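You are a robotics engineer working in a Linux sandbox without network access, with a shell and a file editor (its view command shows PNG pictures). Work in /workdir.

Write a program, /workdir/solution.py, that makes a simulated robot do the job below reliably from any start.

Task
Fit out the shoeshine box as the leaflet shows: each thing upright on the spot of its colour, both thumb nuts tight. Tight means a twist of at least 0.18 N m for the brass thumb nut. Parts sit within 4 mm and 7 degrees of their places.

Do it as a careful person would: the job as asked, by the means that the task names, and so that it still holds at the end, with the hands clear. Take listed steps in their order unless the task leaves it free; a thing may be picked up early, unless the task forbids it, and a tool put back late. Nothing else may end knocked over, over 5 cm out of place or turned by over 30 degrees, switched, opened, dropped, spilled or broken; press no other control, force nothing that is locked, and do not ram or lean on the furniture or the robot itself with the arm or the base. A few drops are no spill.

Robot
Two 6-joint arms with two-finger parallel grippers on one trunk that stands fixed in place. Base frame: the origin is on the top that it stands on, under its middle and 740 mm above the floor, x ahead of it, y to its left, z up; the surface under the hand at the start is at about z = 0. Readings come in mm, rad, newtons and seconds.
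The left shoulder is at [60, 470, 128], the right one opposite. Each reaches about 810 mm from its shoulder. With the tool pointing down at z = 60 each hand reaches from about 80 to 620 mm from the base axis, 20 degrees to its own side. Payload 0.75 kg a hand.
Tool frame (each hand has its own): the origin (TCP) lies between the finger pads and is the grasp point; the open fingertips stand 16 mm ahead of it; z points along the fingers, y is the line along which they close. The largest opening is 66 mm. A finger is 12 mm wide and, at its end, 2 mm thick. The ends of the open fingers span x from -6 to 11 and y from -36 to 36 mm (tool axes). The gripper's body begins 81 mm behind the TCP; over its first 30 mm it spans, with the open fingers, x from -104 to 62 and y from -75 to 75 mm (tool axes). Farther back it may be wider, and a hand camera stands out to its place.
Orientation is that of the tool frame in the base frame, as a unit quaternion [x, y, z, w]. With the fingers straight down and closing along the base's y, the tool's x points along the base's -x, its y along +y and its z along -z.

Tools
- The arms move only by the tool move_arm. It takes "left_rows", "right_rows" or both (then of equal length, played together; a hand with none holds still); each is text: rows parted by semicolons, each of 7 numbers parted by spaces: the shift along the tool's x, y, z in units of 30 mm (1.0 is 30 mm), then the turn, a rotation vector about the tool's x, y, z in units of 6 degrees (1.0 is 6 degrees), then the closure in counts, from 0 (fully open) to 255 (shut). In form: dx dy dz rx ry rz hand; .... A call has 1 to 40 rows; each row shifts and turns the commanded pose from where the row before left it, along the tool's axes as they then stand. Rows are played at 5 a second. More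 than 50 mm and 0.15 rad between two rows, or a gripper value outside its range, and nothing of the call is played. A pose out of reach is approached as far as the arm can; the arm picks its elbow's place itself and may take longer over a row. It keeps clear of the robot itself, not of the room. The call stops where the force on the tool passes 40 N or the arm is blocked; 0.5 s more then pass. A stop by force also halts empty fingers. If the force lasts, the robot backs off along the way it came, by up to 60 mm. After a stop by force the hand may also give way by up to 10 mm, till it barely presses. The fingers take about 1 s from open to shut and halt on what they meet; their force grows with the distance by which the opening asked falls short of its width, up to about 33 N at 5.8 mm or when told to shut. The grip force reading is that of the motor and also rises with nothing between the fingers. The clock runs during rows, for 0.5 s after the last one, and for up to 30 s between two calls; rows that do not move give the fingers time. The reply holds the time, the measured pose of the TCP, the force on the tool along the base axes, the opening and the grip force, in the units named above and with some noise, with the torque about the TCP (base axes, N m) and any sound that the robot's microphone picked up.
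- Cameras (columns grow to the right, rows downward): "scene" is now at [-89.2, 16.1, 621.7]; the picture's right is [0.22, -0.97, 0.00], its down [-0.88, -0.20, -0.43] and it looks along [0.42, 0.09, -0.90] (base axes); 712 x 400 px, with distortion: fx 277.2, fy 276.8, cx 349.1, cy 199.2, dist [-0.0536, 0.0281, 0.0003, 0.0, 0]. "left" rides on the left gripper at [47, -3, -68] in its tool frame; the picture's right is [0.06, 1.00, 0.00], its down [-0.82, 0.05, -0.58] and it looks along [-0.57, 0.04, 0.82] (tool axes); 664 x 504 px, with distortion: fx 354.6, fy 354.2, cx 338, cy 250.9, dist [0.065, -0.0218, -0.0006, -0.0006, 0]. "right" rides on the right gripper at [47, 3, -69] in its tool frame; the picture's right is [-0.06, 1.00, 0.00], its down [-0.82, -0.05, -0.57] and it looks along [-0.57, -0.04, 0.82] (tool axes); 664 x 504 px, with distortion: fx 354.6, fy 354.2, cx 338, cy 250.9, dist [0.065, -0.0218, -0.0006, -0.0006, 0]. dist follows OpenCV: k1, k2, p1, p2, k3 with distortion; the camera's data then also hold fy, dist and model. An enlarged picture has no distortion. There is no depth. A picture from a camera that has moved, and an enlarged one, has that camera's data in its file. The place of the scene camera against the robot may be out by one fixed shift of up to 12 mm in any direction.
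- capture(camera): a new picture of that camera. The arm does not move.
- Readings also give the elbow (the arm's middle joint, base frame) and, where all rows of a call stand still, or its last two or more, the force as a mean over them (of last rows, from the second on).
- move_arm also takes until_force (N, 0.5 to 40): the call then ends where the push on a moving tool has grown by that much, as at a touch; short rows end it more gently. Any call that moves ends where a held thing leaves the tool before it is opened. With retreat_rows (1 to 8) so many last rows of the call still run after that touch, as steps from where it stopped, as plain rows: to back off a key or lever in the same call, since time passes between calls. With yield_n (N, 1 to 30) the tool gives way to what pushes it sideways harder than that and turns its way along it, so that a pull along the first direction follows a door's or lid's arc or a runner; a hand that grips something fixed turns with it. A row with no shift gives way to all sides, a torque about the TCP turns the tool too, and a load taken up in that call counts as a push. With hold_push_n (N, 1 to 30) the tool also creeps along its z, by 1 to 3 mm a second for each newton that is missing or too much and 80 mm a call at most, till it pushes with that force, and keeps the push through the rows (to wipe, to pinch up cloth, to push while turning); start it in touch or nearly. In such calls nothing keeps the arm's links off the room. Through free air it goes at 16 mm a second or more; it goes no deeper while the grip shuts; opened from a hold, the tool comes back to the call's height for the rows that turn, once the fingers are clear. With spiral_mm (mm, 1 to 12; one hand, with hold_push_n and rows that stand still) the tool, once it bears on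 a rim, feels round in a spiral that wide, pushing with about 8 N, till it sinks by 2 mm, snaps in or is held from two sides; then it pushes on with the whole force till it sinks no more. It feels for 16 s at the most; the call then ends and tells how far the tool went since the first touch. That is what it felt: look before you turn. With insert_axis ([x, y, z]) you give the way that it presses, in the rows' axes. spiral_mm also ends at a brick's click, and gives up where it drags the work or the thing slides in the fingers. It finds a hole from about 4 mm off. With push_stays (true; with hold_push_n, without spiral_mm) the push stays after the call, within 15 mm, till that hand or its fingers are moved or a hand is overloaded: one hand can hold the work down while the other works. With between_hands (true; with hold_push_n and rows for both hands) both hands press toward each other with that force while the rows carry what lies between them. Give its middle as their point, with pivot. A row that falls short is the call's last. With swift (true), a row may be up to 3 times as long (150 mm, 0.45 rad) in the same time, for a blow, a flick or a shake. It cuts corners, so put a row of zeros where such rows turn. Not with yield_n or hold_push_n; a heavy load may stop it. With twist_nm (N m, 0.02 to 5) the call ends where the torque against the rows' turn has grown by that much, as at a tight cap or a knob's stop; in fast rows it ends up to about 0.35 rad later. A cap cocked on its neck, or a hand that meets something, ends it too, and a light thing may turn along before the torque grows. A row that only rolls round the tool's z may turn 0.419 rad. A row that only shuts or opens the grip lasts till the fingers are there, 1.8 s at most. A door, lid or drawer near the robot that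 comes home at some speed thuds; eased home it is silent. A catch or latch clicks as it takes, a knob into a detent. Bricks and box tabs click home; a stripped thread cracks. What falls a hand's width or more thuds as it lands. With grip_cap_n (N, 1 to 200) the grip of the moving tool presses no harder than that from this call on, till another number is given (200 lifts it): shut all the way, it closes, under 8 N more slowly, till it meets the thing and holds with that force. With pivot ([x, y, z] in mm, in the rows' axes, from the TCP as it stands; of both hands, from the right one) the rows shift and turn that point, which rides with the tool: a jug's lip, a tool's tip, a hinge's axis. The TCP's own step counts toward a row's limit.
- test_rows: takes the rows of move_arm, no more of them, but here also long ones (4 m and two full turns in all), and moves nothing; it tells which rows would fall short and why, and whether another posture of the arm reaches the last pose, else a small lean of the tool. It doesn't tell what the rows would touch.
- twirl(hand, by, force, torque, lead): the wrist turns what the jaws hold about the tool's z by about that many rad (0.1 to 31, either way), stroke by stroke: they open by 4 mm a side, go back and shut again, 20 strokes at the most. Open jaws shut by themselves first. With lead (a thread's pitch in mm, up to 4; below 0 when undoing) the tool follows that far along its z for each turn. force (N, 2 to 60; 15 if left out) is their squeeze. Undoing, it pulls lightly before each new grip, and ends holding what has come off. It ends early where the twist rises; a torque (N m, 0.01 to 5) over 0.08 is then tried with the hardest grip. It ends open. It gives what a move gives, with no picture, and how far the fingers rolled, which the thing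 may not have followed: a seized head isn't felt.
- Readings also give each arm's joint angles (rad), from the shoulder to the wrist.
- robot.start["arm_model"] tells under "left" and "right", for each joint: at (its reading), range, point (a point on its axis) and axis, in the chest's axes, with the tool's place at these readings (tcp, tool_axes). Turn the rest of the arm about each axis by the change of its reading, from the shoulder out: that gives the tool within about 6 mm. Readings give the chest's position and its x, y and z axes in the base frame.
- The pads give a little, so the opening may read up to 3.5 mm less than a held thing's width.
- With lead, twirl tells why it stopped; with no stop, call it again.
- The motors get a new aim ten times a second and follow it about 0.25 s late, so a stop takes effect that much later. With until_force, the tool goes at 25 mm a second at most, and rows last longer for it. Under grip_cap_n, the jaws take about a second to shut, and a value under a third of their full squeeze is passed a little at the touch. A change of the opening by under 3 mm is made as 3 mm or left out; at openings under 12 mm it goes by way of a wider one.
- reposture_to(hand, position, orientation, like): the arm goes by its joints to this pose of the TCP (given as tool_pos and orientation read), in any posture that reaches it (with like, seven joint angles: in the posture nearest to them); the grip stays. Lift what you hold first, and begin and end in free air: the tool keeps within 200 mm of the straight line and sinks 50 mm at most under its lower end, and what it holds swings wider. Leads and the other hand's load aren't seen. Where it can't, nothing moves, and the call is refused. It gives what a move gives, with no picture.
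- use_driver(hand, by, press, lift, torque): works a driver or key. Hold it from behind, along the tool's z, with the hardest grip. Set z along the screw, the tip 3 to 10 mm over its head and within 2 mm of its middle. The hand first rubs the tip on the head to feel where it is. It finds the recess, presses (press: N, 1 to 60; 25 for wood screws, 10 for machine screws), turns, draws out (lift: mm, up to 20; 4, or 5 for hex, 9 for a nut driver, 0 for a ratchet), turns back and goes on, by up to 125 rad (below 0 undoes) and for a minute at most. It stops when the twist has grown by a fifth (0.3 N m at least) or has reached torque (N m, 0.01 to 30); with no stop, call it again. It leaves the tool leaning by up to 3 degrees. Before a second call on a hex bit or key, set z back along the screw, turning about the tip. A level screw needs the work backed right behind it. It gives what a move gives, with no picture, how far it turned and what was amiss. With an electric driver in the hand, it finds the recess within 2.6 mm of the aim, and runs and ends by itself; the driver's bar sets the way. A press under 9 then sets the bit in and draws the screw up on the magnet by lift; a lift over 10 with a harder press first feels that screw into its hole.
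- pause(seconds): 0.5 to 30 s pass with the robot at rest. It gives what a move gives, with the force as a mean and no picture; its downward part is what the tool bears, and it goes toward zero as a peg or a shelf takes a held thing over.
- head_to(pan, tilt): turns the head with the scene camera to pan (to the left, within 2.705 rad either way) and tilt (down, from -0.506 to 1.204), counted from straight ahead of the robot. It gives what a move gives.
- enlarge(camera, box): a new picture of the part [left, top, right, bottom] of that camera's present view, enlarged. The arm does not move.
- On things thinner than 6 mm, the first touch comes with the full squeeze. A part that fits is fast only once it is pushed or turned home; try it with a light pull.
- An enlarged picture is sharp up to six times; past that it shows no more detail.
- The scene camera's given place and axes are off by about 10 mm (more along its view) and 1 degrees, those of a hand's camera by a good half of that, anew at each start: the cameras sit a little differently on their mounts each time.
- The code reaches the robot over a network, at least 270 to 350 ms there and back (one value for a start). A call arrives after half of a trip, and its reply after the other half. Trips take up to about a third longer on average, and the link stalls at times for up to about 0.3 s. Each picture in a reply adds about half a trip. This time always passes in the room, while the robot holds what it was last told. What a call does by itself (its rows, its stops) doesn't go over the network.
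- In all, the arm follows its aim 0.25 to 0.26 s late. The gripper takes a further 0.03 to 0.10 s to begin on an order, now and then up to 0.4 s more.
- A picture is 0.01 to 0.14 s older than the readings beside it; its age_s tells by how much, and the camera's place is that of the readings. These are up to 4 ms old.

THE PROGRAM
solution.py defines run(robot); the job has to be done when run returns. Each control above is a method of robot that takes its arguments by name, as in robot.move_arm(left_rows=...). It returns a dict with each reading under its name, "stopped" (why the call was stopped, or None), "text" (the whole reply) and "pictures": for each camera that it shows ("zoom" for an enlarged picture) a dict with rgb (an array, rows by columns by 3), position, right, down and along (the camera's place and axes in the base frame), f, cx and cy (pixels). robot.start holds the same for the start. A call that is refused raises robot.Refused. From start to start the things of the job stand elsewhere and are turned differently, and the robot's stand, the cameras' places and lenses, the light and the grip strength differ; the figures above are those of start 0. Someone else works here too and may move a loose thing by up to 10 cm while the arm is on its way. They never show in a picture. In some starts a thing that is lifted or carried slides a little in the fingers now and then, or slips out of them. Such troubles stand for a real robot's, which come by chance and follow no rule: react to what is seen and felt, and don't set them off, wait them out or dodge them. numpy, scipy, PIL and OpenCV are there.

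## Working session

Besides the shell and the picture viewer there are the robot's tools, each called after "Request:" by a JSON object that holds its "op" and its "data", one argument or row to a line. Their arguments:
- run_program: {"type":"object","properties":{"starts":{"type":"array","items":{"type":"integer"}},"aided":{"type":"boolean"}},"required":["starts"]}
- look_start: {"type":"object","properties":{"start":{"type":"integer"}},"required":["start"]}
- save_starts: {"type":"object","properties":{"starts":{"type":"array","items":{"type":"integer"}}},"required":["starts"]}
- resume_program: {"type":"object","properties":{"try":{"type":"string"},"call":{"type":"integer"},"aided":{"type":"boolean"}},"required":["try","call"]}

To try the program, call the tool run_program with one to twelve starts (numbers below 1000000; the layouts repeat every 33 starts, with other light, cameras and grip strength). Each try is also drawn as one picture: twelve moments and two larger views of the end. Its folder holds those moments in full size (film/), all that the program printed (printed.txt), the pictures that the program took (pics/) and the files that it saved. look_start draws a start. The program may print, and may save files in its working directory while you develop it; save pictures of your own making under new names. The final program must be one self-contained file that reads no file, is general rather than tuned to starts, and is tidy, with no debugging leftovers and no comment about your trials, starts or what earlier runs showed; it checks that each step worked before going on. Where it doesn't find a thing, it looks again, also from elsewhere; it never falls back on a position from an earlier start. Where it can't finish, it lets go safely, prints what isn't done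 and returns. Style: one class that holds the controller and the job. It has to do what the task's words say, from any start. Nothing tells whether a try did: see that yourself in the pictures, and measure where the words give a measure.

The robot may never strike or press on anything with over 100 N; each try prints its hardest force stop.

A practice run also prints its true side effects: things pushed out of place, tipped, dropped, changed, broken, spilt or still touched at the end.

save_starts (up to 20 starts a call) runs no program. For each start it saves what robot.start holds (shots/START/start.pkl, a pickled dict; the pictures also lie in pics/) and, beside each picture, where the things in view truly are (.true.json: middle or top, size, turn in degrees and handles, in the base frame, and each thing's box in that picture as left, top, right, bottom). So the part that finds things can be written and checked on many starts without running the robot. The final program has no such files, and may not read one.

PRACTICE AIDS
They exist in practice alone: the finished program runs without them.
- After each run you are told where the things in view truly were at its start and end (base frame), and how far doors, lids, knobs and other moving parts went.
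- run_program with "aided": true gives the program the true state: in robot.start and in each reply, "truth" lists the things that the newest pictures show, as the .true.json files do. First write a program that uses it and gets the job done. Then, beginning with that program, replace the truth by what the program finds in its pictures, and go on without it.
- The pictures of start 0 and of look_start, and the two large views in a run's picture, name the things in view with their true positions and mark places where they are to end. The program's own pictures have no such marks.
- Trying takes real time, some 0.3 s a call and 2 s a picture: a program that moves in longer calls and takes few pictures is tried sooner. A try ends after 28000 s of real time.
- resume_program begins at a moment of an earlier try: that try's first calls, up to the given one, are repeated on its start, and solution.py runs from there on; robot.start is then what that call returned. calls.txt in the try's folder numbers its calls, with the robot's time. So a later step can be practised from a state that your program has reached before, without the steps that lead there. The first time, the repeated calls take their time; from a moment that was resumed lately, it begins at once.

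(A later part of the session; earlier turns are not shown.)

```bash
cd /workdir; cat -n src/p6_job.py; cat src/p9_run.py
```

```text
     1	    # ------------------------------------------------------------------------ handling
     2	
     3	    def inspect(self, hand, name, spreads=(), facing=None):
     4	        """Looks at a thing from close by, if need be from a second side; gives what measure gives."""
     5	        place, parent = apply(self.where(name), (0, 0, self.kinds[name].top / 2)), self.things[name].parent
     6	        ground, looks = self.ground(hand), []
     7	        facings = [self.facing(hand, place, yaw, lean) for yaw, lean
     8	                   in ((0, 0.1), (0, 0.35), (0.9, 0.3), (-0.9, 0.3), (0, -0.25), (0, 0.6))]
     9	        self.set_opening(hand, 66, wait=False)
    10	        for turned in facings if facing is None else [facing] + facings:
    11	            tool = self.viewpoint(hand, place, turned, 190, ground)
    12	            path = tool is not None and self.way_to(hand, tool)
    13	            if path:
    14	                self.follow(hand, path)
    15	                view = self.snap(hand)
    16	                if parent:
    17	                    self.loosen(parent, (0.4, 0.4, 0, 0, 0, 0.002))
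    18	                    self.measure(view, parent, NUDGED)
    19	                looks.append(self.measure(view, name, *spreads))
    20	                if looks[-1] or len(looks) > 1:
    21	                    break
    22	        return True if True in looks else False if False in looks else None
    23	
    24	    def lose(self, hand, name):
    25	        """Notes that a thing, or the holder that it stood in, has to be looked for."""
    26	        parent = self.things[name].parent
    27	        self.missing.add(parent if parent == "holder" else name)
    28	        if name in self.handled and KINDS[name].falls:
    29	            self.find(self.snap(hand), name)
    30	        raise Trouble(f"the {name} is not where it was")
    31	
    32	    def fetch(self, name, plan):
    33	        """Grips a thing and lifts it."""
    34	        hand, sort = plan.hand, self.kinds[name]
    35	        arm = self.arms[hand]
    36	        self.loosen(self.things[name].parent or name, (2, 2, 0, 0, 0, 0.01 * (not sort.round)))
    37	        facing = self.where(name) @ plan.grasp
    38	        facing[:3, 3] = 0
    39	        if self.inspect(hand, name, [NUDGED], facing) is False:
    40	            self.lose(hand, name)
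    41	        rise = sort.top - sort.tip + 8
    42	        self.set_opening(hand, sort.width + 12)
    43	        self.travel(hand, shift(z=rise + 14) @ self.where(name) @ plan.grasp, (14, 8, 4))
    44	        self.loosen(name, (0.7, 0.7, 0.3, 0, 0, 0.003 * (not sort.round)))
    45	        if self.measure(self.snap(hand), name, NUDGED) is False:
    46	            self.lose(hand, name)
    47	        tool = self.where(name) @ plan.grasp
    48	        self.align(hand, shift(z=rise) @ tool, 1.2)
    49	        if not self.lower(hand, tool):
    50	            raise Trouble(f"the fingers met something at the {name}")
    51	        self.set_opening(hand, 0)
    52	        if abs(arm.opening - sort.width + 1) > 5:
    53	            raise Trouble(f"the fingers missed the {name}")
    54	        parent = self.things[name].parent
    55	        arm.origin = parent, inverse(self.where(parent)) @ self.where(name)
    56	        self.hand_over(name, hand)
    57	        self.loosen(name, sort.give * GRIPPED)
    58	        arm.held = name
    59	        self.handled.add(name)
    60	        self.glide(hand, shift(z=32) @ self.where(hand))
    61	        self.check_hold(hand)
    62	
    63	    def take_as_righted(self, hand, into):
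    64	        """From now on, counts a fallen thing in the hand as one that is to stand a quarter turn on."""
    65	        arm = self.arms[hand]
    66	        name = arm.held
    67	        self.note(name, hand, inverse(self.where(hand)) @ self.where(name) @ into, FIRM)
    68	        self.loosen(name, GRIPPED)
    69	        self.kinds[name] = self.kinds[name].righted
    70	
    71	    def has_dropped(self, hand):
    72	        arm = self.arms[hand]
    73	        return arm.held is not None and arm.opening < KINDS[arm.held].width - 4.5
    74	
    75	    def check_hold(self, hand):
    76	        """Makes sure that the hand still has its thing, and sees how it holds it.
    77	
    78	        So close a view tells little of a hanging thing, which is therefore taken to be where it
    79	        was gripped unless it has clearly slid.
    80	        """
    81	        name = self.arms[hand].held
    82	        sort = self.kinds[name]
    83	        if self.has_dropped(hand):
    84	            raise Trouble(f"the {name} has slipped out")
    85	        view = self.snap(hand)
    86	        before, belief = self.where(name), (self.state.copy(), self.doubt.copy())
    87	        self.loosen(name, sort.give * CREEP)
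    88	        seen = self.measure(view, name, *sort.give * SLID)
    89	        slide = inverse(before) @ self.where(name)
    90	        if seen is False or tilt_of(slide) > 0.14:
    91	            raise Trouble(f"the {name} has turned in the fingers")
    92	        if sort.hangs and np.linalg.norm(slide[:3, 3]) < 3.5:
    93	            self.state, self.doubt = belief
    94	        return view
    95	
    96	    def present(self, hand):
    97	        """Holds a thing up to the head camera, side on, to see how it lies in the fingers."""
    98	        name = self.arms[hand].held
    99	        place = np.array([290, math.copysign(150, self.arms[hand].shoulder[1]), 310])
   100	        x, y, _ = place - self.overview.pose[:3, 3]
   101	        for side in (1, -1):
   102	            path = self.way_to(hand, shift(*place) @ turn(z=math.atan2(y, x) + side * np.pi / 2)
   103	                               @ turn(y=np.pi))
   104	            if path:
   105	                self.follow(hand, path)
   106	                reach = np.linalg.norm(self.outline(name) - place, axis=1).max()
   107	                view = self.snap("scene", place + 1.2 * reach * np.vstack([np.eye(3), -np.eye(3)]))
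   108	                self.measure(view, hand + " fingers")
   109	                self.loosen(name, SLID[0])
   110	                if self.measure(view, name, SLID[1], TURNED):
   111	                    self.measure(self.snap(hand), name)
   112	                    return
   113	        self.measure(self.snap(hand), name, *SLID, TURNED)
   114	
   115	    def sight(self, hand, parent):
   116	        """Measures the held thing and what it is to go into, from the hand and from the head."""
   117	        name = self.arms[hand].held
   118	        view = self.check_hold(hand)
   119	        if parent is None:
   120	            return
   121	        self.loosen(parent, (0.4, 0.4, 0, 0, 0, 0.002))
   122	        near = self.measure(view, parent, NUDGED)
   123	        view = self.zoom(parent, name)
   124	        if not self.measure(view, parent, NUDGED) and not near:
   125	            self.missing.add(parent)
   126	            raise Trouble(f"the {parent} is not where it was")
   127	        if (not self.kinds[name].round and self.measure(view, name) is False
   128	                and self.measure(view, name, *SLID) is False):
   129	            raise Trouble(f"the {name} has turned in the fingers")
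   130	
   131	    def holding_at(self, hand, pose):
   132	        """The tool's pose at which the thing that it holds has this one."""
   133	        return pose @ inverse(self.where(self.arms[hand].held)) @ self.where(hand)
   134	
   135	    def bring(self, hand, places):
   136	        """Takes the held thing over the best (parent, seat, cost) with a clear way; gives that place."""
   137	        arm, ground = self.arms[hand], self.ground(hand)
   138	        sort, grasp, options = self.kinds[arm.held], self.holding_at(hand, shift(z=4)), []
   139	        for parent, seat, cost in places:
   140	            pose = self.where(parent) @ seat
   141	            strains = self.strains(hand, sort, pose, grasp, ground, parent == "box")
   142	            for spin, strain in zip(sort.turns, strains):
   143	                if strain + cost < np.inf:
   144	                    swing = self.solve(hand, pose @ spin @ grasp)[5] - arm.joints[5]
   145	                    options.append((strain + cost + abs(swing) * (grasp[0, 3] / 130) ** 2,
   146	                                    parent, seat @ spin))
   147	        for _, parent, seat in sorted(options, key=lambda option: option[0])[:5]:
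   148	            gate = sort.gates[0] if parent == "box" else 14
   149	            slant = turn(z=SLANT * (arm.held == "long divider" and parent == "box"))
   150	            for extra in (35, 20):
   151	                over = shift(z=gate + extra) @ self.where(parent) @ seat @ slant
   152	                path = self.way_to(hand, self.holding_at(hand, over))
   153	                if path:
   154	                    self.follow(hand, path)
   155	                    return parent, seat
   156	        raise Trouble(f"the {arm.held} cannot be set down as it is held")
   157	
   158	    def put(self, hand, parent, seat):
   159	        """Sets the held thing down from just above: in the box, in the holder or on the table."""
   160	        name = self.arms[hand].held
   161	        sort = self.kinds[name]
   162	        gates = sort.gates if parent == "box" else (14,)
   163	        swing = SLANT * (name == "long divider" and parent == "box")
   164	
   165	        def target(height, yaw=0.0):
   166	            return self.holding_at(hand, shift(z=height) @ self.where(parent) @ seat @ turn(z=yaw))
   167	
   168	        def height():
   169	            under = sort.skin[sort.skin[:, 2] < 0.1]
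   170	            return apply(inverse(self.where(parent) @ seat) @ self.where(name), under)[:, 2].max()
   171	
   172	        self.sight(hand, parent)
   173	        if parent is None or sort.round and sort is not NUT:
   174	            self.align(hand, target(gates[0] + 6), 2)
   175	            self.lower(hand, target(12), slack=2)
   176	            self.sight(hand, parent)
   177	            self.align(hand, target(1.7), 1 if parent else 3, 1.3)
   178	            self.lower(hand, target(0), 0, 3)
   179	            return
   180	        self.align(hand, target(gates[0] + 7 + 20 * swing, 0.55 * swing), 0.8)
   181	        if swing:
   182	            self.glide(hand, target(gates[0] + 7), 5)
   183	        for attempt in range(5):
   184	            self.sight(hand, parent)
   185	            for gate in gates:
   186	                self.shuffle(hand, target(gate - 6), 1 + 0.15 * attempt)
   187	                self.sight(hand, parent)
   188	                if height() > gate - 2:
   189	                    break
   190	            else:
   191	                if sort is not NUT:
   192	                    self.shuffle(hand, target(2), 0.7, 1)
   193	                    self.lower(hand, target(0), 0, 0.3)
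   194	                return
   195	            self.glide(hand, shift(z=gates[0] + 14 - height()) @ self.where(hand), 5)
   196	            self.sight(hand, parent)
   197	            self.align(hand, target(gates[0] + 7), 0.8)
   198	        raise Trouble(f"the {name} does not go in")
   199	
   200	    def release(self, hand, parent, seat):
   201	        """Lets go of a thing, which is taken to come to rest upright, and lifts the hand clear."""
   202	        arm = self.arms[hand]
   203	        name, arm.held = arm.held, None
   204	        rest = level(inverse(self.where(parent)) @ self.where(name), seat[2, 3])
   205	        self.note(name, parent, rest, (1.5, 1.5, 0.2, 0.003, 0.003, 0.015))
   206	        self.set_opening(hand, self.kinds[name].width + 8)
   207	        depth = self.outline(name)[:, 2].max() - (self.where(hand) @ FINGERTIP)[2, 3]
   208	        self.play(hand, self.raised(hand, arm.joints, max(depth, 0) + 22)[1:])
   209	
   210	    def regrip(self, hand, name):
   211	        """Opens, turns the wrist far back and takes a nut on its stud afresh."""
   212	        self.set_opening(hand, 44)
   213	        self.spin(hand, -STROKE / 2 - self.arms[hand].joints[5])
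   214	        self.loosen("box", (1, 1, 0, 0, 0, 0.005))
   215	        self.loosen(name, (0, 0, 1, 0, 0, 0))
   216	        view = self.snap(hand)
   217	        self.measure(view, "box", NUDGED)
   218	        seen = self.measure(view, name, (0, 0, 4, 0, 0, 0))
   219	        tool = (shift(*apply(self.where(name), (0, 0, 6 + FINGERTIP[2, 3])))
   220	                @ turn(z=yaw_of(self.where(hand) @ turn(y=np.pi))) @ turn(y=np.pi))
   221	        beside, above = self.error(hand, tool)
   222	        if not seen or beside > 9 and above < 12:
   223	            raise Trouble(f"the {name} is not between the fingers")
   224	        self.align(hand, tool, 1.5)
   225	        self.set_opening(hand, 0)
   226	        if abs(self.arms[hand].opening - NUT.width + 1) > 5:
   227	            raise Trouble(f"the fingers missed the {name}")
   228	        self.play(hand, [self.reach(hand, shift(z=-1.5) @ tool)])
   229	
   230	    def bears_twist(self, hand):
   231	        """Turns on little by little; True as soon as the nut steadily bears the twist asked for."""
   232	        twists = [0.0]
   233	        while len(twists) < 24 and min(twists[-2:]) < TIGHT + WRIST_FRICTION:
   234	            self.spin(hand, 0.06 if twists[-1] < TIGHT + WRIST_FRICTION else 0.01)
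   235	            twists.append(self.robot.pause(seconds=0.5)[hand + "_moment"][2])
   236	        return min(twists[-2:]) >= TIGHT + WRIST_FRICTION
   237	
   238	    def tighten(self, hand, name, seat):
   239	        """Runs a nut down its stud stroke by stroke, slowly at the end, until it is tight."""
   240	        arm = self.arms[hand]
   241	        arm.held = None
   242	        height = self.in_box(name)[2, 3] - BAR_TOP
   243	        self.note(name, "box", shift(z=height) @ seat, (0.3, 0.3, 1.5, 0.005, 0.005, 0.001))
   244	        stopped = tight = False
   245	        for _ in range(16):
   246	            self.regrip(hand, name)
   247	            height, start = self.in_box(name)[2, 3] - BAR_TOP, arm.joints[5]
   248	            if stopped:
   249	                tight, stopped = self.bears_twist(hand), False
   250	                if tight:
   251	                    break
   252	            else:
   253	                stopped = not self.spin(hand, STROKE / 2 - start, 0.4 if height > 3 else 0.14,
   254	                                        twist_nm=0.15)
   255	            self.things[name].pose[2, 3] -= PITCH * (arm.joints[5] - start) / (2 * np.pi)
   256	        self.set_opening(hand, 44)
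   257	        self.play(hand, self.raised(hand, arm.joints, 35)[1:])
   258	        if not tight or height > 2.5:
   259	            raise Trouble(f"the {name} does not get tight")
   260	
   261	    def in_box(self, name):
   262	        return inverse(self.where("box")) @ self.where(name)
   263	
   264	    # ------------------------------------------------------------------------ the leaflet's steps
   265	
   266	    def tour(self, hand, stations):
   267	        """Takes a hand's camera to (place, yaw, lean) one by one, and looks for what is missing."""
   268	        ground, seen = self.ground(hand), 0
   269	        for place, yaw, lean in stations:
   270	            tool = self.viewpoint(hand, place, self.facing(hand, place, yaw, lean), 330, ground, 26)
   271	            if tool is not None:
   272	                self.travel(hand, tool, (40, 26))
   273	                view = self.snap(hand)
   274	                self.measure(view, hand + " fingers")
   275	                seen += "box" not in self.missing and bool(self.measure(view, "box"))
   276	                self.look_for_missing(view)
   277	        return seen
   278	
   279	    def search_table(self):
   280	        """Looks over the whole table with the hands' cameras until nothing is missing."""
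   281	        for hand, side in (("right", -1), ("left", 1)):
   282	            for x, y in ((230, 200), (450, 60), (480, 400), (230, 520), (90, 150)):
   283	                if self.missing:
   284	                    self.tour(hand, [((x, side * y, 30), 0, 0.2)])
   285	            self.park(hand)
   286	
   287	    def survey(self):
   288	        """Finds the room and all things, and learns each arm's errors from views of the box."""
   289	        for hand in HANDS:
   290	            self.park(hand)
   291	        self.read(self.robot.head_to(pan=0.0, tilt=1.0))
   292	        self.take_stock()
   293	        self.find_edges(self.overview)
   294	        if "box" in self.missing:
   295	            self.search_table()
   296	        if "box" in self.missing:
   297	            raise Trouble("the box is not to be found")
   298	        place = apply(self.where("box"), (0, 0, 30))
   299	        for hand in HANDS[::-1]:
   300	            postures = ((0, 0.3), (0.9, 0.1), (0.3, -0.15), (-0.9, 0.1), (-0.4, 0.5), (0.4, 0.5))
   301	            if self.tour(hand, [(place, yaw, lean) for yaw, lean in postures]) < 2:
   302	                raise Trouble(f"the {hand} hand does not get the box into view")
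   303	            self.park(hand)
   304	        self.take_stock()
   305	        self.find_edges(self.overview)
   306	        self.search_table()
   307	
   308	    def is_seated(self, name):
   309	        sort = KINDS[name]
   310	        for seat, spin in product(sort.seats, sort.turns):
   311	            miss = inverse(seat @ spin) @ self.in_box(name)
   312	            if (math.hypot(*apply(miss, (0, 0, sort.top / 2))[:2]) < 2.3
   313	                    and np.abs(apply(miss, sort.skin) - sort.skin)[:, 2].max() < 3.5
   314	                    and (sort.round or abs(yaw_of(miss)) < 0.09)):
   315	                return True
   316	        return False
   317	
   318	    def carry(self, plan):
   319	        """Brings a thing to its seat or to a stop; True if it is then seen to sit in its seat."""
   320	        name, hand, (parent, seat, _) = plan.name, plan.hand, plan.places[0]
   321	        self.park(HANDS[hand == "left"])
   322	        if self.on_stud(name):
   323	            self.set_opening(hand, 44, wait=False)
   324	            self.travel(hand, shift(z=30) @ self.where(name) @ plan.grasp)
   325	        else:
   326	            self.fetch(name, plan)
   327	            if plan.rights:
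   328	                self.take_as_righted(hand, plan.into)
   329	            parent, seat = self.bring(hand, plan.places)
   330	            self.put(hand, parent, seat)
   331	        if KINDS[name] is NUT and plan.seats:
   332	            self.tighten(hand, name, seat)
   333	        else:
   334	            self.release(hand, parent, seat)
   335	        spreads = UPSET if parent else [NUDGED, ROLLED] if self.kinds[name].righted else [NUDGED]
   336	        if self.inspect(hand, name, spreads) is False:
   337	            self.lose(hand, name)
   338	        if parent and not KINDS[name].round:
   339	            view = self.zoom(parent, name)
   340	            self.measure(view, parent, NUDGED)
   341	            self.measure(view, name, *UPSET)
   342	        return plan.seats and self.is_seated(name)
   343	
   344	    def set_aside(self, hand):
   345	        """Sets the held thing down at a stop, where it came from or, failing those, straight below."""
   346	        arm = self.arms[hand]
   347	        name = arm.held
   348	        self.play(hand, self.raised(hand, arm.joints, 40)[1:])
   349	        self.take_stock()
   350	        for attempt in range(3):
   351	            with suppress(Trouble):
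   352	                self.present(hand)
   353	                places = [arm.origin] if attempt == 1 else self.stops(name, self.kinds[name]) + [arm.origin]
   354	                parent, seat = self.bring(hand, [(*place, 0) for place in places])
   355	                self.put(hand, parent, seat)
   356	                self.release(hand, parent, seat)
   357	                return
   358	        with suppress(Trouble):
   359	            self.lower(hand, shift(z=-self.outline(name)[:, 2].min()) @ self.where(hand))
   360	        self.release(hand, None, np.eye(4))
   361	        self.missing.add(name)
   362	
   363	    def recover(self):
   364	        """After trouble: sets down what a hand still holds and takes both hands out of the way."""
   365	        for hand, arm in self.arms.items():
   366	            if self.has_dropped(hand):
   367	                self.hand_over(arm.held, None)
   368	                self.missing.add(arm.held)
   369	                arm.held = None
   370	            if arm.held:
   371	                self.set_aside(hand)
   372	            elif arm.closure:
   373	                self.set_opening(hand, min(66, arm.opening + 6))
   374	                self.play(hand, self.raised(hand, arm.joints, 60)[1:])
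   375	                self.set_opening(hand, 66)
   376	        for hand in HANDS:
   377	            self.park(hand)
   378	
   379	    def to_do(self):
   380	        return [name for name in STEPS if name not in self.done]
   381	
   382	    def take_step(self):
   383	        """Makes one attempt at the next step of the leaflet."""
   384	        if self.to_do()[0] == "bar":
   385	            self.recover()
   386	        self.take_stock()
   387	        if self.done and "bar" not in self.done and "box" not in self.missing:
   388	            self.review()
   389	        names = [name for name in self.to_do() if KINDS[name] is KINDS[self.to_do()[0]]]
   390	        if self.missing & {"box", *names, *(self.things[name].parent for name in names)}:
   391	            self.recover()
   392	            self.search_table()
   393	        plans = [self.plan(name) for name in names
   394	                 if not self.missing & {"box", name, self.things[name].parent}]
   395	        if not plans:
   396	            raise Trouble(f"the {names[0]} is not to be found")
   397	        plan = min(plans, key=lambda plan: plan.cost)
   398	        if plan.cost == np.inf:
   399	            if self.things[plan.name].parent is None:
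   400	                self.missing.add(plan.name)
   401	            raise Trouble(f"no hand can bring the {plan.name} to its place")
   402	        self.failures[plan.name, plan.hand, plan.way] += 1
   403	        if self.carry(plan):
   404	            self.done.append(plan.name)
   405	
   406	    def run(self):
   407	        attempts, surveyed = Counter(), False
   408	        while self.to_do() and attempts[self.to_do()[0]] < 10:
   409	            attempts[self.to_do()[0]] += 1
   410	            try:
   411	                if not surveyed:
   412	                    self.survey()
   413	                    surveyed = True
   414	                self.take_step()
   415	            except (Trouble, self.robot.Refused) as trouble:
   416	                print("Setback:", trouble)
   417	                with suppress(Trouble, self.robot.Refused):
   418	                    self.recover()
   419	        with suppress(Trouble, self.robot.Refused):
   420	            self.recover()
   421	        print("Not done: " + ", ".join(self.to_do()) if self.to_do() else "The box is fitted out.")


def run(robot):
    ShoeshineJob(robot).run()
```

```bash
cd /workdir; cat src/dbg.py; cat src/t3.py; cat src/build.sh; cat tmp/lg.sh tmp/sec.sh; cat dev/replay.py; cat dev/plan_all.py
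```

```text
import pickle, time, os
np.set_printoptions(precision=2, suppress=True, linewidth=200)
TRUE = {'shoeshine box': ['box'], 'long divider': ['long divider'], 'short divider': ['short divider 1', 'short divider 2'],
        'blue cleaner bottle': ['blue bottle'], 'white whitener bottle': ['white bottle'], 'yellow dauber brush': ['brush'],
        'black cream jar': ['black jar'], 'red cream jar': ['red jar'], 'green cream jar': ['green jar'], 'bridge bar': ['bar'],
        'green footrest': ['footrest'], 'brass thumb nut': ['nut 1', 'nut 2'], 'leaflet': ['leaflet'], 'wooden divider holder': ['holder']}
def true_poses(truth):
    out = {}; left = {k: list(v) for k, v in TRUE.items()}
    for t in truth:
        if left.get(t['name']):
            n = left[t['name']].pop(0); M = shift(t['centre'][0], t['centre'][1], t['foot_top_z'][0]) @ turn(z=math.radians(t['yaw']))
            out[n] = M @ shift(y=-96.5) @ turn(z=-np.pi / 2) if n == 'leaflet' else M
    return out
def six(M):
    d = untwist(M); return '[%.1f %.1f %.1f | %.1f %.1f %.1f]' % (*d[:3], *np.degrees(d[3:]))
class Rec:
    def __init__(s, robot): s._r = robot; s.n = 0; s.start = robot.start; s.Refused = getattr(robot, 'Refused', Exception); s.pics = []; s.truth = None; s.t = 0
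    def __getattr__(s, k):
        f = getattr(s._r, k)
        def call(**a):
            r = f(**a); s.n += 1; s.t = r.get('time', s.t)
            if r.get('truth'): s.truth = r['truth']
            if k == 'pause': LOG('      pause', r['left_moment'][2], r['right_moment'][2])
            if r.get('stopped') or 'out of reach' in r.get('text', '') or 'sound' in r.get('text', '').lower() or r.get('sounds'):
                LOG(s.n, k, 'STOP' if r.get('stopped') else '', r.get('stopped'), ' / '.join(l for l in r['text'].split('\n') if not l.startswith(('left_', 'right_', 'chest', 'head', 'time', 'left j', 'right j')))[:400])
            return r
        return call
def lying(j, n): return [k is j.kinds[n] for k in [KINDS[n]] + KINDS[n].falls].index(True)
def unpack(job):
    job = dict(job); how = job.pop('lying', {}); job['kinds'] = {n: ([KINDS[n]] + KINDS[n].falls)[how.get(n, 0)] for n in KINDS}; return job
def LOG(*a):
    with open('log.txt', 'a') as f: print(*a, file=f)
class Debug(ShoeshineJob):
    def __init__(s, robot):
        s.shown = None; s.count = 0; super().__init__(Rec(robot)); s.robot.truth = robot.start.get('truth')
    def flush(s):
        if s.shown is not None: cv2.imwrite('v%03d_%s.jpg' % (s.shown[2], s.shown[0].camera), s.shown[1]); s.shown = None
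    def snap(s, camera, around=None):
        s.flush(); v = super().snap(camera, around); v.number = s.robot.n
        if s.keep and not os.path.exists('/workdir/tmp/nokeep'): pickle.dump(dict(view={**vars(v), 'image': None, 'slopes': {}}, job={**{k: x for k, x in vars(s).items() if k not in ('robot', 'shown', 'overview', 'reply', 'trace', 'fits', 'kinds')}, 'lying': {n: lying(s, n) for n in KINDS}}, truth=s.robot.truth), open('s%03d.pkl' % v.number, 'wb'))
        s.shown = (v, cv2.resize(v.rgb[:, :, ::-1], None, fx=1.5, fy=1.5, interpolation=cv2.INTER_CUBIC), v.number); return v
    keep = True; fits = []
    def fit(s, view, name):
        t = time.time(); f = super().fit(view, name)
        if f:
            s.fits.append('%.2f n%d s%.1f %s' % (f.share, len(f.edges.found), f.surprise, six(twist(f.move)) if f.surprise > 1.5 or s.fits else ''))
            if s.shown is not None and s.shown[0] is view and len(s.fits) == 1:
                px = project(view, apply(inverse(s.eye(view)) @ s.where(name) @ twist(f.move), f.edges.points))
                for p, ok in zip(px, f.edges.found): cv2.circle(s.shown[1], tuple(np.round(((p + .5) * 1.5 - .5) * 16).astype(int).tolist()), 18, (0, 255, 0) if ok else (0, 0, 255), -1, cv2.LINE_AA, 4)
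        return f
    def align(s, hand, tool, *a, **k):
        s.trace = []; ok = super().align(hand, tool, *a, **k); LOG('  %d align %s' % (s.robot.n, ' '.join('%.1f/%.1f(%.0f)' % e for e in s.trace))); return ok
    trace = []; verbose = False
    def error(s, hand, tool):
        e = super().error(hand, tool); t = (*e, s.reply[hand + '_contact_force'][2])
        if s.verbose and (not s.trace or s.trace[-1] != t):
            W = turn(z=s.arms[hand].joints[0]); now = s.where(hand); d = now @ inverse(tool)
            LOG('      err rad/tan/z %s rot %s' % (W[:3, :3].T @ (now - tool)[:3, 3], np.degrees(W[:3, :3].T @ untwist(d)[3:])))
        if not s.trace or s.trace[-1] != t: s.trace.append(t)
        return e
    def from_truth(s, names=None):
        for n, M in true_poses(s.robot.truth).items():
            if n not in s.things: s.note(n, None, M, (3, 3, .1, .002, .002, .001 if KINDS[n].round else .03))
        for n in KINDS:
            if 'divider' in n and n in s.things and 'holder' in s.things and s.things[n].parent is None:
                y = 35 * round((inverse(s.where('holder')) @ s.where(n))[1, 3] / 35); s.note(n, 'holder', shift(0, y, 12), (1, .5, .1, .01, .002, .006))
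    def off(s, name):
        if name not in KINDS or name == 'leaflet' or not s.robot.truth: return ''
        c = apply(s.where(name) @ s.kinds[name].rest, (0, 0, KINDS[name].top / 2)); key = [k for k, v in TRUE.items() if name in v][0]
        ts = [t for t in s.robot.truth if t['name'] == key]
        if not ts: return ''
        t = min(ts, key=lambda t: np.linalg.norm(c - t['centre'])); d = c - t['centre']
        return 'OFF %.1f %.1f %.1f' % tuple(d) + ('' if KINDS[name].round else ' yaw %.1f' % ((np.degrees(yaw_of(s.where(name))) - t.get('yaw', 0) + 90) % 180 - 90))
    def measure(s, view, name, *a):
        s.fits = []; ok = super().measure(view, name, *a)
        LOG('   %d %s sees %s: %s  %s  %s' % (s.robot.n, view.camera, name, ok, ' // '.join(s.fits), s.off(name))); return ok
    def carry(s, p):
        LOG('== %d t%d PLAN %s %s cost %.1f direct %s grasp %s' % (s.robot.n, s.robot.t, p.name, p.hand, p.cost, 'RIGHTS' if p.rights else p.seats, six(p.grasp)))
        try: ok = super().carry(p)
        except Trouble as t: LOG('TROUBLE', s.robot.n, t); raise
        LOG('DONE' if ok else 'STOPOVER' if not p.seats else 'MISPLACED', p.name, six(inverse(s.where('box') @ p.places[0][1]) @ s.where(p.name)) if p.seats else six(s.where(p.name))); return ok
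    def recover(s):
        LOG('RECOVER', s.robot.n)
        try: super().recover()
        except Trouble as t: LOG('TROUBLE in recover', s.robot.n, t); raise
    def present(s, hand): LOG('PRESENT', s.robot.n); super().present(hand)
    def review(s):
        before = set(s.done); super().review()
        if before - set(s.done): LOG('REVOKED', before - set(s.done))
    def set_aside(s, hand): LOG('SET ASIDE', s.robot.n); super().set_aside(hand)
    def candidates(s, view, name):
        c = super().candidates(view, name); s.fits = []; LOG('   %d %s seeks %s/%d:' % (s.robot.n, view.camera, name, lying(s, name)), ' '.join('%.2f@%d,%d' % (a, *P[:2, 3]) for a, P in c)); return c
    def find(s, view, name):
        super().find(view, name)
        if name in s.missing: LOG('   NOT FOUND', name, ' // '.join(s.fits))
        elif lying(s, name): LOG('   FALLEN', name, lying(s, name), six(s.where(name)))
    def guesses(s, view, name, sort):
        g = super().guesses(view, name, sort)
        if s.handled: LOG('      guesses', ' '.join('%.2f' % x.merit for x in g), ' | ', ' // '.join(f[:16] for f in s.fits))
        return g
    def find_edges(s, view): super().find_edges(view); LOG('walls', s.edges)
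    def spin(s, hand, angle, pace=0.4, **k):
        r = super().spin(hand, angle, pace, **k)
        if abs(angle) < 0.1: LOG('  twist %.2f lag %.3f opening %.1f' % (s.reply[hand + '_moment'][2], joints_for(s.arms[hand].shoulder, s.arms[hand].aim)[5] - s.arms[hand].joints[5], s.arms[hand].opening), 'q6 %.2f' % s.arms[hand].joints[5])
        return r
    def shuffle(s, hand, tool, *a):
        super().shuffle(hand, tool, *a); LOG('  %d shuffle %.1f/%.1f f %s' % (s.robot.n, *s.error(hand, tool), s.reply[hand + '_contact_force']))
    def verdict(s):
        s.snap('scene'); s.flush()
        if not s.robot.truth: return
        T = true_poses(s.robot.truth); out = []
        for n in STEPS:
            if n not in T: out.append(n + ' unseen'); continue
            M = inverse(T['box']) @ T[n]; k = KINDS[n]
            d, a = min((np.linalg.norm((M - seat)[:3, 3]), min(abs(np.degrees(yaw_of(inverse(seat @ t) @ M))) for t in k.turns)) for seat in k.seats)
            out.append('%s %.1f' % (n.replace('divider', 'div').replace(' bottle', '').replace(' jar', ''), d) + ('(%.1f %.1f %.1f)' % tuple((M - k.seats[0])[:3, 3]) if k.round and k is not NUT else '' if k.round else '/%.0f' % a) + ('!!' if d > 3.9 or not k.round and a > 6 else ''))
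        LOG('VERDICT t%d' % s.robot.t, ', '.join(out))
    def lower(s, hand, tool, *a, **k):
        s.trace = []; ok = super().lower(hand, tool, *a, **k); LOG('  %d lower %s %s f %s' % (s.robot.n, ok, ' '.join('%.1f/%.1f(%.0f)' % e for e in s.trace), s.reply[hand + '_contact_force'])); return ok
    def set_opening(s, hand, opening, wait=True, **k):
        super().set_opening(hand, opening, wait, **k)
        if wait: LOG('  %d opening %.1f -> %.1f force %.1f' % (s.robot.n, opening, s.arms[hand].opening, s.reply[hand + '_grip_force']))
    def check_hold(s, hand):
        v = super().check_hold(hand); n = s.arms[hand].held; LOG('  in hand', six(inverse(s.where(n)) @ s.where(hand) @ FINGERTIP @ turn(y=np.pi)), 'opening', s.arms[hand].opening); return v
    @classmethod
    def resume(cls, robot, run, n, overview=4):
        j = cls.__new__(cls); j.shown = None; d = pickle.load(open('/workdir/runs/%s/s%03d.pkl' % (run, n), 'rb'))
        vars(j).update(unpack(d['job'])); j.robot = Rec(robot); j.robot.n = n; j.robot.truth = d['truth']
        j.overview = SimpleNamespace(**pickle.load(open('/workdir/runs/%s/s%03d.pkl' % (run, overview), 'rb'))['view'])
        j.overview.image = cv2.GaussianBlur(j.overview.rgb.astype(np.float32) / 20, (0, 0), 0.7); j.read(j.robot.pause(seconds=0.5)); return j
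def run(robot):
    j = Debug(robot); j.run(); j.verdict()
#!/bin/bash
# build.sh [test.py]: with a test file, a debug build; without, the final program
cd /workdir/src
if [ -n "$1" ]; then cat p[1-8]*.py dbg.py "$@" > ../solution.py; else cat p[1-9]*.py > ../solution.py; fi
python -m pyflakes ../solution.py 2>/dev/null | head; python -m py_compile ../solution.py
#!/bin/bash
# brief log: lg.sh run [from-pattern]
sed -n "/${2:-PLAN}/,\$p" /workdir/runs/$1/log.txt | grep -v "sees box: True" | grep -v "err rad" | grep -vP "sees .*: True  (0\.[89]\d|1\.00) n\d+ s[012]\.\d[^/]*(//.*)?OFF -?[01]\.\d -?[01]\.\d -?[01]\.\d" | sed 's/ f \[.*//; s/  */ /g' | cut -c1-200
#!/bin/bash
# sec.sh run from to : log lines with call numbers in the range
awk -v a=$2 -v b=$3 '{ for(i=1;i<=2;i++) if ($i ~ /^[0-9]+$/) { n=$i+0; break } } n>=a && n<=b' /workdir/runs/$1/log.txt | sed 's/  */ /g' | cut -c1-${4:-190}
import sys, pickle, importlib.util
spec = importlib.util.spec_from_file_location('sol', '/workdir/solution.py'); S = importlib.util.module_from_spec(spec); sys.modules['sol'] = S; spec.loader.exec_module(S)
globals().update({k: v for k, v in vars(S).items() if not k.startswith('__')})
def load(run, n):
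    d = pickle.load(open('/workdir/runs/%s/s%03d.pkl' % (run, n), 'rb'))
    j = S.ShoeshineJob.__new__(S.ShoeshineJob); j.edges = np.array([740, 596]); j.missing = set(); vars(j).update(S.unpack(d['job']))
    v = SimpleNamespace(**d['view']); v.image = cv2.GaussianBlur(v.rgb.astype(np.float32) / 20, (0, 0), 0.7); v.slopes = {}
    return j, v
def overlay(j, v, names, fits, out, scale=1.5):
    im = cv2.resize(v.rgb[:, :, ::-1], None, fx=scale, fy=scale, interpolation=cv2.INTER_CUBIC)
    for name, f in zip(names, fits):
        if not f: continue
        px = project(v, apply(inverse(j.eye(v)) @ j.where(name) @ twist(f.move), f.edges.points))
        for p, ok in zip(px, f.edges.found): cv2.circle(im, tuple(np.round(((p + .5) * scale - .5) * 16).astype(int).tolist()), 18, (0, 255, 0) if ok else (0, 0, 255), -1, cv2.LINE_AA, 4)
    cv2.imwrite(out, im)
def desc(f): return 'hidden' if not f else 'share %.2f n %d surprise %.1f move %s sd %s' % (f.share, len(f.edges.found), f.surprise, six(twist(f.move)), np.sqrt(np.diag(f.covariance)[:3]))
import sys; sys.path.insert(0,'/workdir/dev')
from colstat import *
import time
D=pickle.load(open('/workdir/dev/set.pkl','rb'))
def job(s):
    d=D[s]; j,v=setup(d); j.missing=set(PLAINEST_FIRST)-set(d['T']); T=d['T']
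    j.state[:]=0
    if (inverse(T['holder'])@T['long divider'])[1,3]<0: j.things['holder'].pose=T['holder']@turn(z=np.pi)
    for n,seat in IN_HOLDER.items(): j.note(n,'holder',seat,FIRM)
    j.state[j.slot['scene']]=d['cam']; j.find_edges(v); j.state[:]=0
    for h in HANDS:
        p=j.arms[h].shoulder+(250,-20*np.sign(j.arms[h].shoulder[1]),160); j.arms[h].joints=j.solve(h,shift(*p)@j.facing(h,p))
    return j
if __name__=='__main__':
  for s in map(int,sys.argv[1:]):
    j=job(s); out=[]; t=time.time()
    for step in STEPS:
        txt=''
        for k in range(3):
            p=min((j.plan(n) for n in STEPS if KINDS[n] is KINDS[step] and n not in j.done),key=lambda p:p.cost); n=p.name
            if p.cost==np.inf: txt+='FAIL'; j.note(n,*j.home(n),FIRM); break
            txt+='%s%d'%(p.hand[0].upper(),round(np.degrees(np.pi-tilt_of(p.grasp))))+('' if KINDS[n].round else '@%d'%p.grasp[0,3])+(('(%.1f)'%p.cost if p.cost>2 else '') if p.seats else '>')
            j.note(n,*min(p.places,key=lambda q:q[2])[:2],FIRM)
            if p.seats: break
        j.done.append(n); out.append(txt)
    print(s,j.edges,' '.join(out),'%.0fs'%(time.time()-t),flush=True)
```

```bash
cd /workdir; ls runs | tail -14; grep -nE "PLAN|TROUBLE|DONE|MISPL|STOPOVER|VERDICT" runs/044_start114/log.txt | cut -c1-170 | tail -32
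```

```text
042_start2
043_start4
044_start100
044_start105
044_start106
044_start107
044_start108
044_start109
044_start110
044_start111
044_start112
044_start113
044_start114
044_start115
300:TROUBLE 342 the green jar is not where it was
310:== 355 t864 PLAN green jar left cost 0.8 direct True grasp [0.5 -1.8 58.0 | 104.7 136.5 -8.9]
334:DONE green jar [2.3 -1.7 0.2 | -3.1 0.7 134.9]
336:== 388 t948 PLAN red jar right cost 2.1 direct True grasp [7.5 0.0 55.8 | -0.0 -154.2 -0.0]
360:DONE red jar [0.6 1.5 0.2 | 0.1 0.0 90.0]
362:== 423 t1031 PLAN black jar right cost 2.1 direct False grasp [1.6 0.9 58.0 | -44.1 164.7 3.8]
381:STOPOVER black jar [110.3 98.7 -0.1 | 0.4 -0.0 59.9]
383:== 456 t1119 PLAN black jar left cost 0.6 direct True grasp [-0.1 -0.1 58.8 | 157.5 65.2 -27.0]
407:DONE black jar [-0.2 -0.3 -0.2 | -0.0 0.1 -89.6]
410:== 491 t1206 PLAN bar left cost 0.5 direct True grasp [13.1 -0.0 20.0 | -179.4 0.0 15.3]
443:DONE bar [-0.0 1.0 0.2 | -0.1 0.0 0.0]
444:== 534 t1313 PLAN nut 2 right cost 1.8 direct False grasp [4.8 2.8 19.8 | -46.6 173.9 0.0]
463:STOPOVER nut 2 [110.8 -61.4 0.1 | 0.0 0.0 -29.6]
464:== 560 t1382 PLAN nut 2 left cost 0.7 direct True grasp [0.3 -0.1 19.8 | 46.6 173.9 -0.0]
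547:DONE nut 2 [0.3 0.1 0.3 | 0.0 -0.4 135.0]
548:== 671 t1654 PLAN nut 1 left cost 12.0 direct True grasp [-0.8 3.1 21.8 | 99.6 129.9 -17.1]
575:TROUBLE 704 the left arm cannot reach
579:== 709 t1753 PLAN nut 1 left cost 14.0 direct True grasp [0.6 -2.1 21.8 | 99.6 129.9 -17.1]
583:TROUBLE 713 the left arm cannot reach
587:== 718 t1781 PLAN nut 1 left cost 15.3 direct True grasp [2.2 -2.2 21.8 | -157.5 65.2 27.0]
591:TROUBLE 722 the left arm cannot reach
595:== 727 t1809 PLAN nut 1 left cost 15.9 direct True grasp [9.2 -2.5 18.8 | -20.1 -153.1 -4.6]
599:TROUBLE 731 the left arm cannot reach
603:== 736 t1839 PLAN nut 1 left cost 16.1 direct True grasp [4.1 -1.1 18.8 | -20.1 -153.1 -4.6]
607:TROUBLE 740 the left arm cannot reach
611:== 745 t1870 PLAN nut 1 left cost 16.5 direct True grasp [-1.5 1.5 21.8 | -157.5 65.2 27.0]
615:TROUBLE 749 the left arm cannot reach
619:== 754 t1898 PLAN nut 1 left cost 16.9 direct True grasp [3.5 -3.5 22.0 | -151.7 62.8 39.6]
623:TROUBLE 758 the left arm cannot reach
627:== 763 t1924 PLAN nut 1 left cost 16.9 direct True grasp [-0.3 0.3 22.0 | -151.7 62.8 39.6]
631:TROUBLE 767 the left arm cannot reach
636:VERDICT t1950 long div 1.4/0, short div 1 1.4/0, short div 2 1.5/0, brush 1.3(0.7 0.5 -1.0), white 1.1(0.3 0.2 -1.0), blue 1.7(1.0 -1.0 -1.0), green 1.0(0.1 0.1 -1.0)
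```

```bash
cd /workdir; tmp/sec.sh 044_start113 780 905 | grep -v "sees box: True" | cut -c1-220 | head -120
```

```text
 780 opening 44.0 -> 44.9 force 0.0
 782 left sees nut 2: True 0.95 n90 s0.6 OFF -3.8 0.3 0.8
 784 align 0.8/4.1(2) 0.4/0.2(2)
 785 opening 0.0 -> 27.5 force 33.0
 788 opening 44.0 -> 45.1 force 0.0
 790 left sees nut 2: True 0.89 n92 s0.4 // 0.90 n92 s0.4 [0.0 0.0 -0.0 | 0.0 0.0 0.0] OFF -3.8 0.5 0.8
 791 align 0.9/1.9(2)
 792 opening 0.0 -> 27.7 force 33.5
 795 opening 44.0 -> 44.7 force 0.0
 797 left sees nut 2: True 0.86 n95 s0.4 // 0.86 n95 s0.4 [0.0 -0.0 0.1 | -0.0 0.0 -0.0] OFF -4.1 0.5 0.8
 799 align 1.6/2.6(2) 0.4/-1.6(2)
 800 opening 0.0 -> 28.4 force 33.3
 803 opening 44.0 -> 44.7 force 0.0
 805 left sees nut 2: True 0.91 n98 s0.2 OFF -3.6 1.1 0.7
 807 align 1.7/1.0(2) 1.1/-2.7(1)
 808 opening 0.0 -> 28.6 force 33.1
810 move_arm STOP stopped in row 3 (left hand): the torque grew by the amount asked; the commanded pose is now the measured one stopped in row 3 (left hand): the torque grew by the amount as
 811 opening 44.0 -> 44.7 force 0.1
 813 left sees nut 2: True 0.95 n92 s0.7 OFF -3.9 1.1 0.6
 815 align 2.1/2.6(2) 1.2/-2.2(1)
 816 opening 0.0 -> 27.1 force 33.3
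 twist 0.29 lag 0.049 opening 26.8 q6 -2.67
 pause 0.23 0.02
 twist 0.34 lag 0.063 opening 26.8 q6 -2.62
 pause 0.29 -0.02
 twist 0.33 lag 0.060 opening 26.8 q6 -2.61
 pause 0.24 0.01
 twist 0.46 lag 0.077 opening 26.8 q6 -2.57
 pause 0.38 -0.01
 twist 0.41 lag 0.068 opening 26.8 q6 -2.55
 pause 0.34 0.0
 828 opening 44.0 -> 44.9 force 0.0
 832 left sees nut 2: True 0.97 n59 s2.4 [-0.0 -0.3 0.0 | 0.1 0.0 -0.0] OFF -3.7 1.0 0.6
DONE nut 2 [0.2 0.1 0.6 | 0.1 0.1 -120.0]
== 833 t1953 PLAN nut 1 right cost 7.6 direct False grasp [9.5 0.0 18.8 | -0.0 -154.2 -0.0]
 836 right sees nut 1: True 1.00 n41 s0.8 OFF -5.5 0.2 0.1
 837 opening 41.5 -> 42.0 force 0.0
 839 right sees nut 1: True 1.00 n50 s1.3 OFF -5.9 0.2 0.4
 841 align 0.4/3.0(1) 0.9/1.0(3)
 844 lower True 0.9/21.1(3) 0.8/8.4(2) 0.7/3.9(3) 0.6/0.7(2) f [1.3, 0.2, 2.1]
 845 opening 0.0 -> 28.6 force 33.4
 847 right sees nut 1: True 0.68 n57 s2.8 [-0.2 -0.2 -2.7 | -0.1 -2.8 0.0] // 0.76 n56 s1.3 [-0.1 -0.2 -3.2 | -0.0 -3.0 0.0] // 0.77 n56 s0.7 [-1.2 -0.4 -3.3 | -1.1 1.9 0.1] OFF -6.0 0.9 0.9
 in hand [0.1 -0.2 9.4 | 0.1 28.7 -0.0] opening 26.8
848 move_arm None right hand out of reach, approached as far as the arm can: row 1 (row 1: the arm would meet the robot's body; short by 6.0 mm and 0.0 rad)
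TROUBLE 849 the right arm stopped on its way: out of reach
RECOVER 849
SET ASIDE 849
850 move_arm None right hand out of reach, approached as far as the arm can: row 1 (row 1: the arm would meet the robot's body; short by 4.0 mm and 0.0 rad)
PRESENT 851
852 move_arm None right hand out of reach, approached as far as the arm can: row 1 (row 1: the arm would meet the robot's body; short by 17.0 mm and 0.0 rad)
PRESENT 853
 856 scene sees right fingers: None 
 856 scene sees nut 1: False 0.54 n19 s3.5 [8.3 -0.1 0.5 | 0.5 1.4 -0.1] // 0.48 n26 s2.4 [9.7 0.7 1.9 | 4.1 -14.5 -0.2] // 0.29 n41 s1.5 [11.2 0.2 -3.3 | 1.7 -34.7 -0.2] OFF -7.8 -5.7 0.1
 858 scene sees right fingers: None 
 858 scene sees nut 1: True 0.67 n18 s2.6 [8.1 0.1 3.2 | -0.6 -12.4 0.0] // 0.60 n17 s1.3 [8.2 0.3 3.4 | 0.6 -12.3 -0.1] // 0.55 n17 s0.7 [8.2 -0.1 3.5 | 0.1 -11.2 0.0] OFF -3.6 2.2 6.0
 859 right sees nut 1: False 0.20 n61 s1.9 [0.2 0.8 -0.5 | 0.1 0.3 -0.2] OFF -2.9 2.4 5.2
PRESENT 859
 861 scene sees right fingers: None 
 861 scene sees nut 1: False 0.36 n19 s1.7 [2.9 -0.2 -1.7 | -0.4 2.4 0.2] // 0.39 n22 s2.2 [-2.5 0.7 -2.2 | 1.8 23.5 0.2] // 0.22 n21 s1.8 [7.1 0.0 -6.1 | -0.4 -51.0 -0.3] OFF -6.1 -2.2 7.0
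 863 scene sees right fingers: None 
 863 scene sees nut 1: True 0.46 n24 s4.4 [4.2 0.2 -1.8 | 1.0 -28.3 -0.1] // 0.75 n19 s2.0 [3.9 -0.1 -0.1 | -0.3 -25.2 -0.1] // 0.68 n23 s1.3 [4.0 -0.4 -0.2 | -1.8 -28.3 -0.1] OFF -3.5 1.3 6
 864 right sees nut 1: False 0.29 n79 s3.0 [-3.4 3.9 0.4 | -1.0 0.5 -2.0] OFF -2.7 1.1 6.7
 877 lower False 0.0/269.6(-3) 2.2/243.1(3) 1.0/232.2(2) 0.6/219.9(2) 0.7/207.9(3) 2.2/195.1(2) 0.9/185.2(2) 0.2/175.8(3) 1.1/163.4(1) 1.1/153.8(-0) 1.8/144.2(2) 2.1/134.8(8) 5.3/130.2(18) 6
 878 opening 37.5 -> 36.5 force 0.1
 882 scene seeks nut 1/0: 0.60@268,-192
 guesses 1.47 | 0.87 n52 s1.3 
 883 scene seeks nut 1/1: 0.90@268,-196 0.90@268,-196 0.86@260,-192 0.86@260,-192 0.46@440,100
 guesses | 0.45 n57 s2.7 [- // 0.54 n58 s1.6 [9 // 0.44 n40 s1.6 [1 // 0.42 n64 s1.1 [1
 888 scene seeks nut 1/2: 0.60@268,-192
 guesses 1.55 | 0.94 n57 s0.6 
 889 scene sees nut 1: True 0.94 n57 s0.6 OFF -4.0 -0.2 -0.0
 FALLEN nut 1 2 [267.0 -190.2 0.0 | -0.0 -0.0 0.0]
== 889 t2060 PLAN nut 1 right cost 3.9 direct RIGHTS grasp [-0.0 -9.0 15.7 | -104.8 -104.8 -37.1]
 891 right sees nut 1: True 0.88 n48 s0.2 // 0.88 n48 s0.2 [0.2 -0.0 -0.1 | -0.0 0.0 0.0] OFF -3.8 -0.2 -0.0
 892 opening 41.5 -> 41.8 force 0.1
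 894 right sees nut 1: True 1.00 n49 s0.9 OFF -4.2 -0.3 -0.2
 896 align 3.1/-1.1(2) 0.9/-1.1(2)
 900 lower True 0.9/20.5(2) 2.2/9.8(4) 1.3/3.8(2) 1.1/1.9(3) 0.5/-1.0(4) f [-1.1, -0.5, 4.5]
 901 opening 0.0 -> 28.8 force 33.0
 903 right sees nut 1: True 0.94 n61 s0.5 OFF -4.3 0.3 -0.4
 in hand [0.2 4.1 4.5 | 30.2 30.2 -86.3] opening 28.8
```

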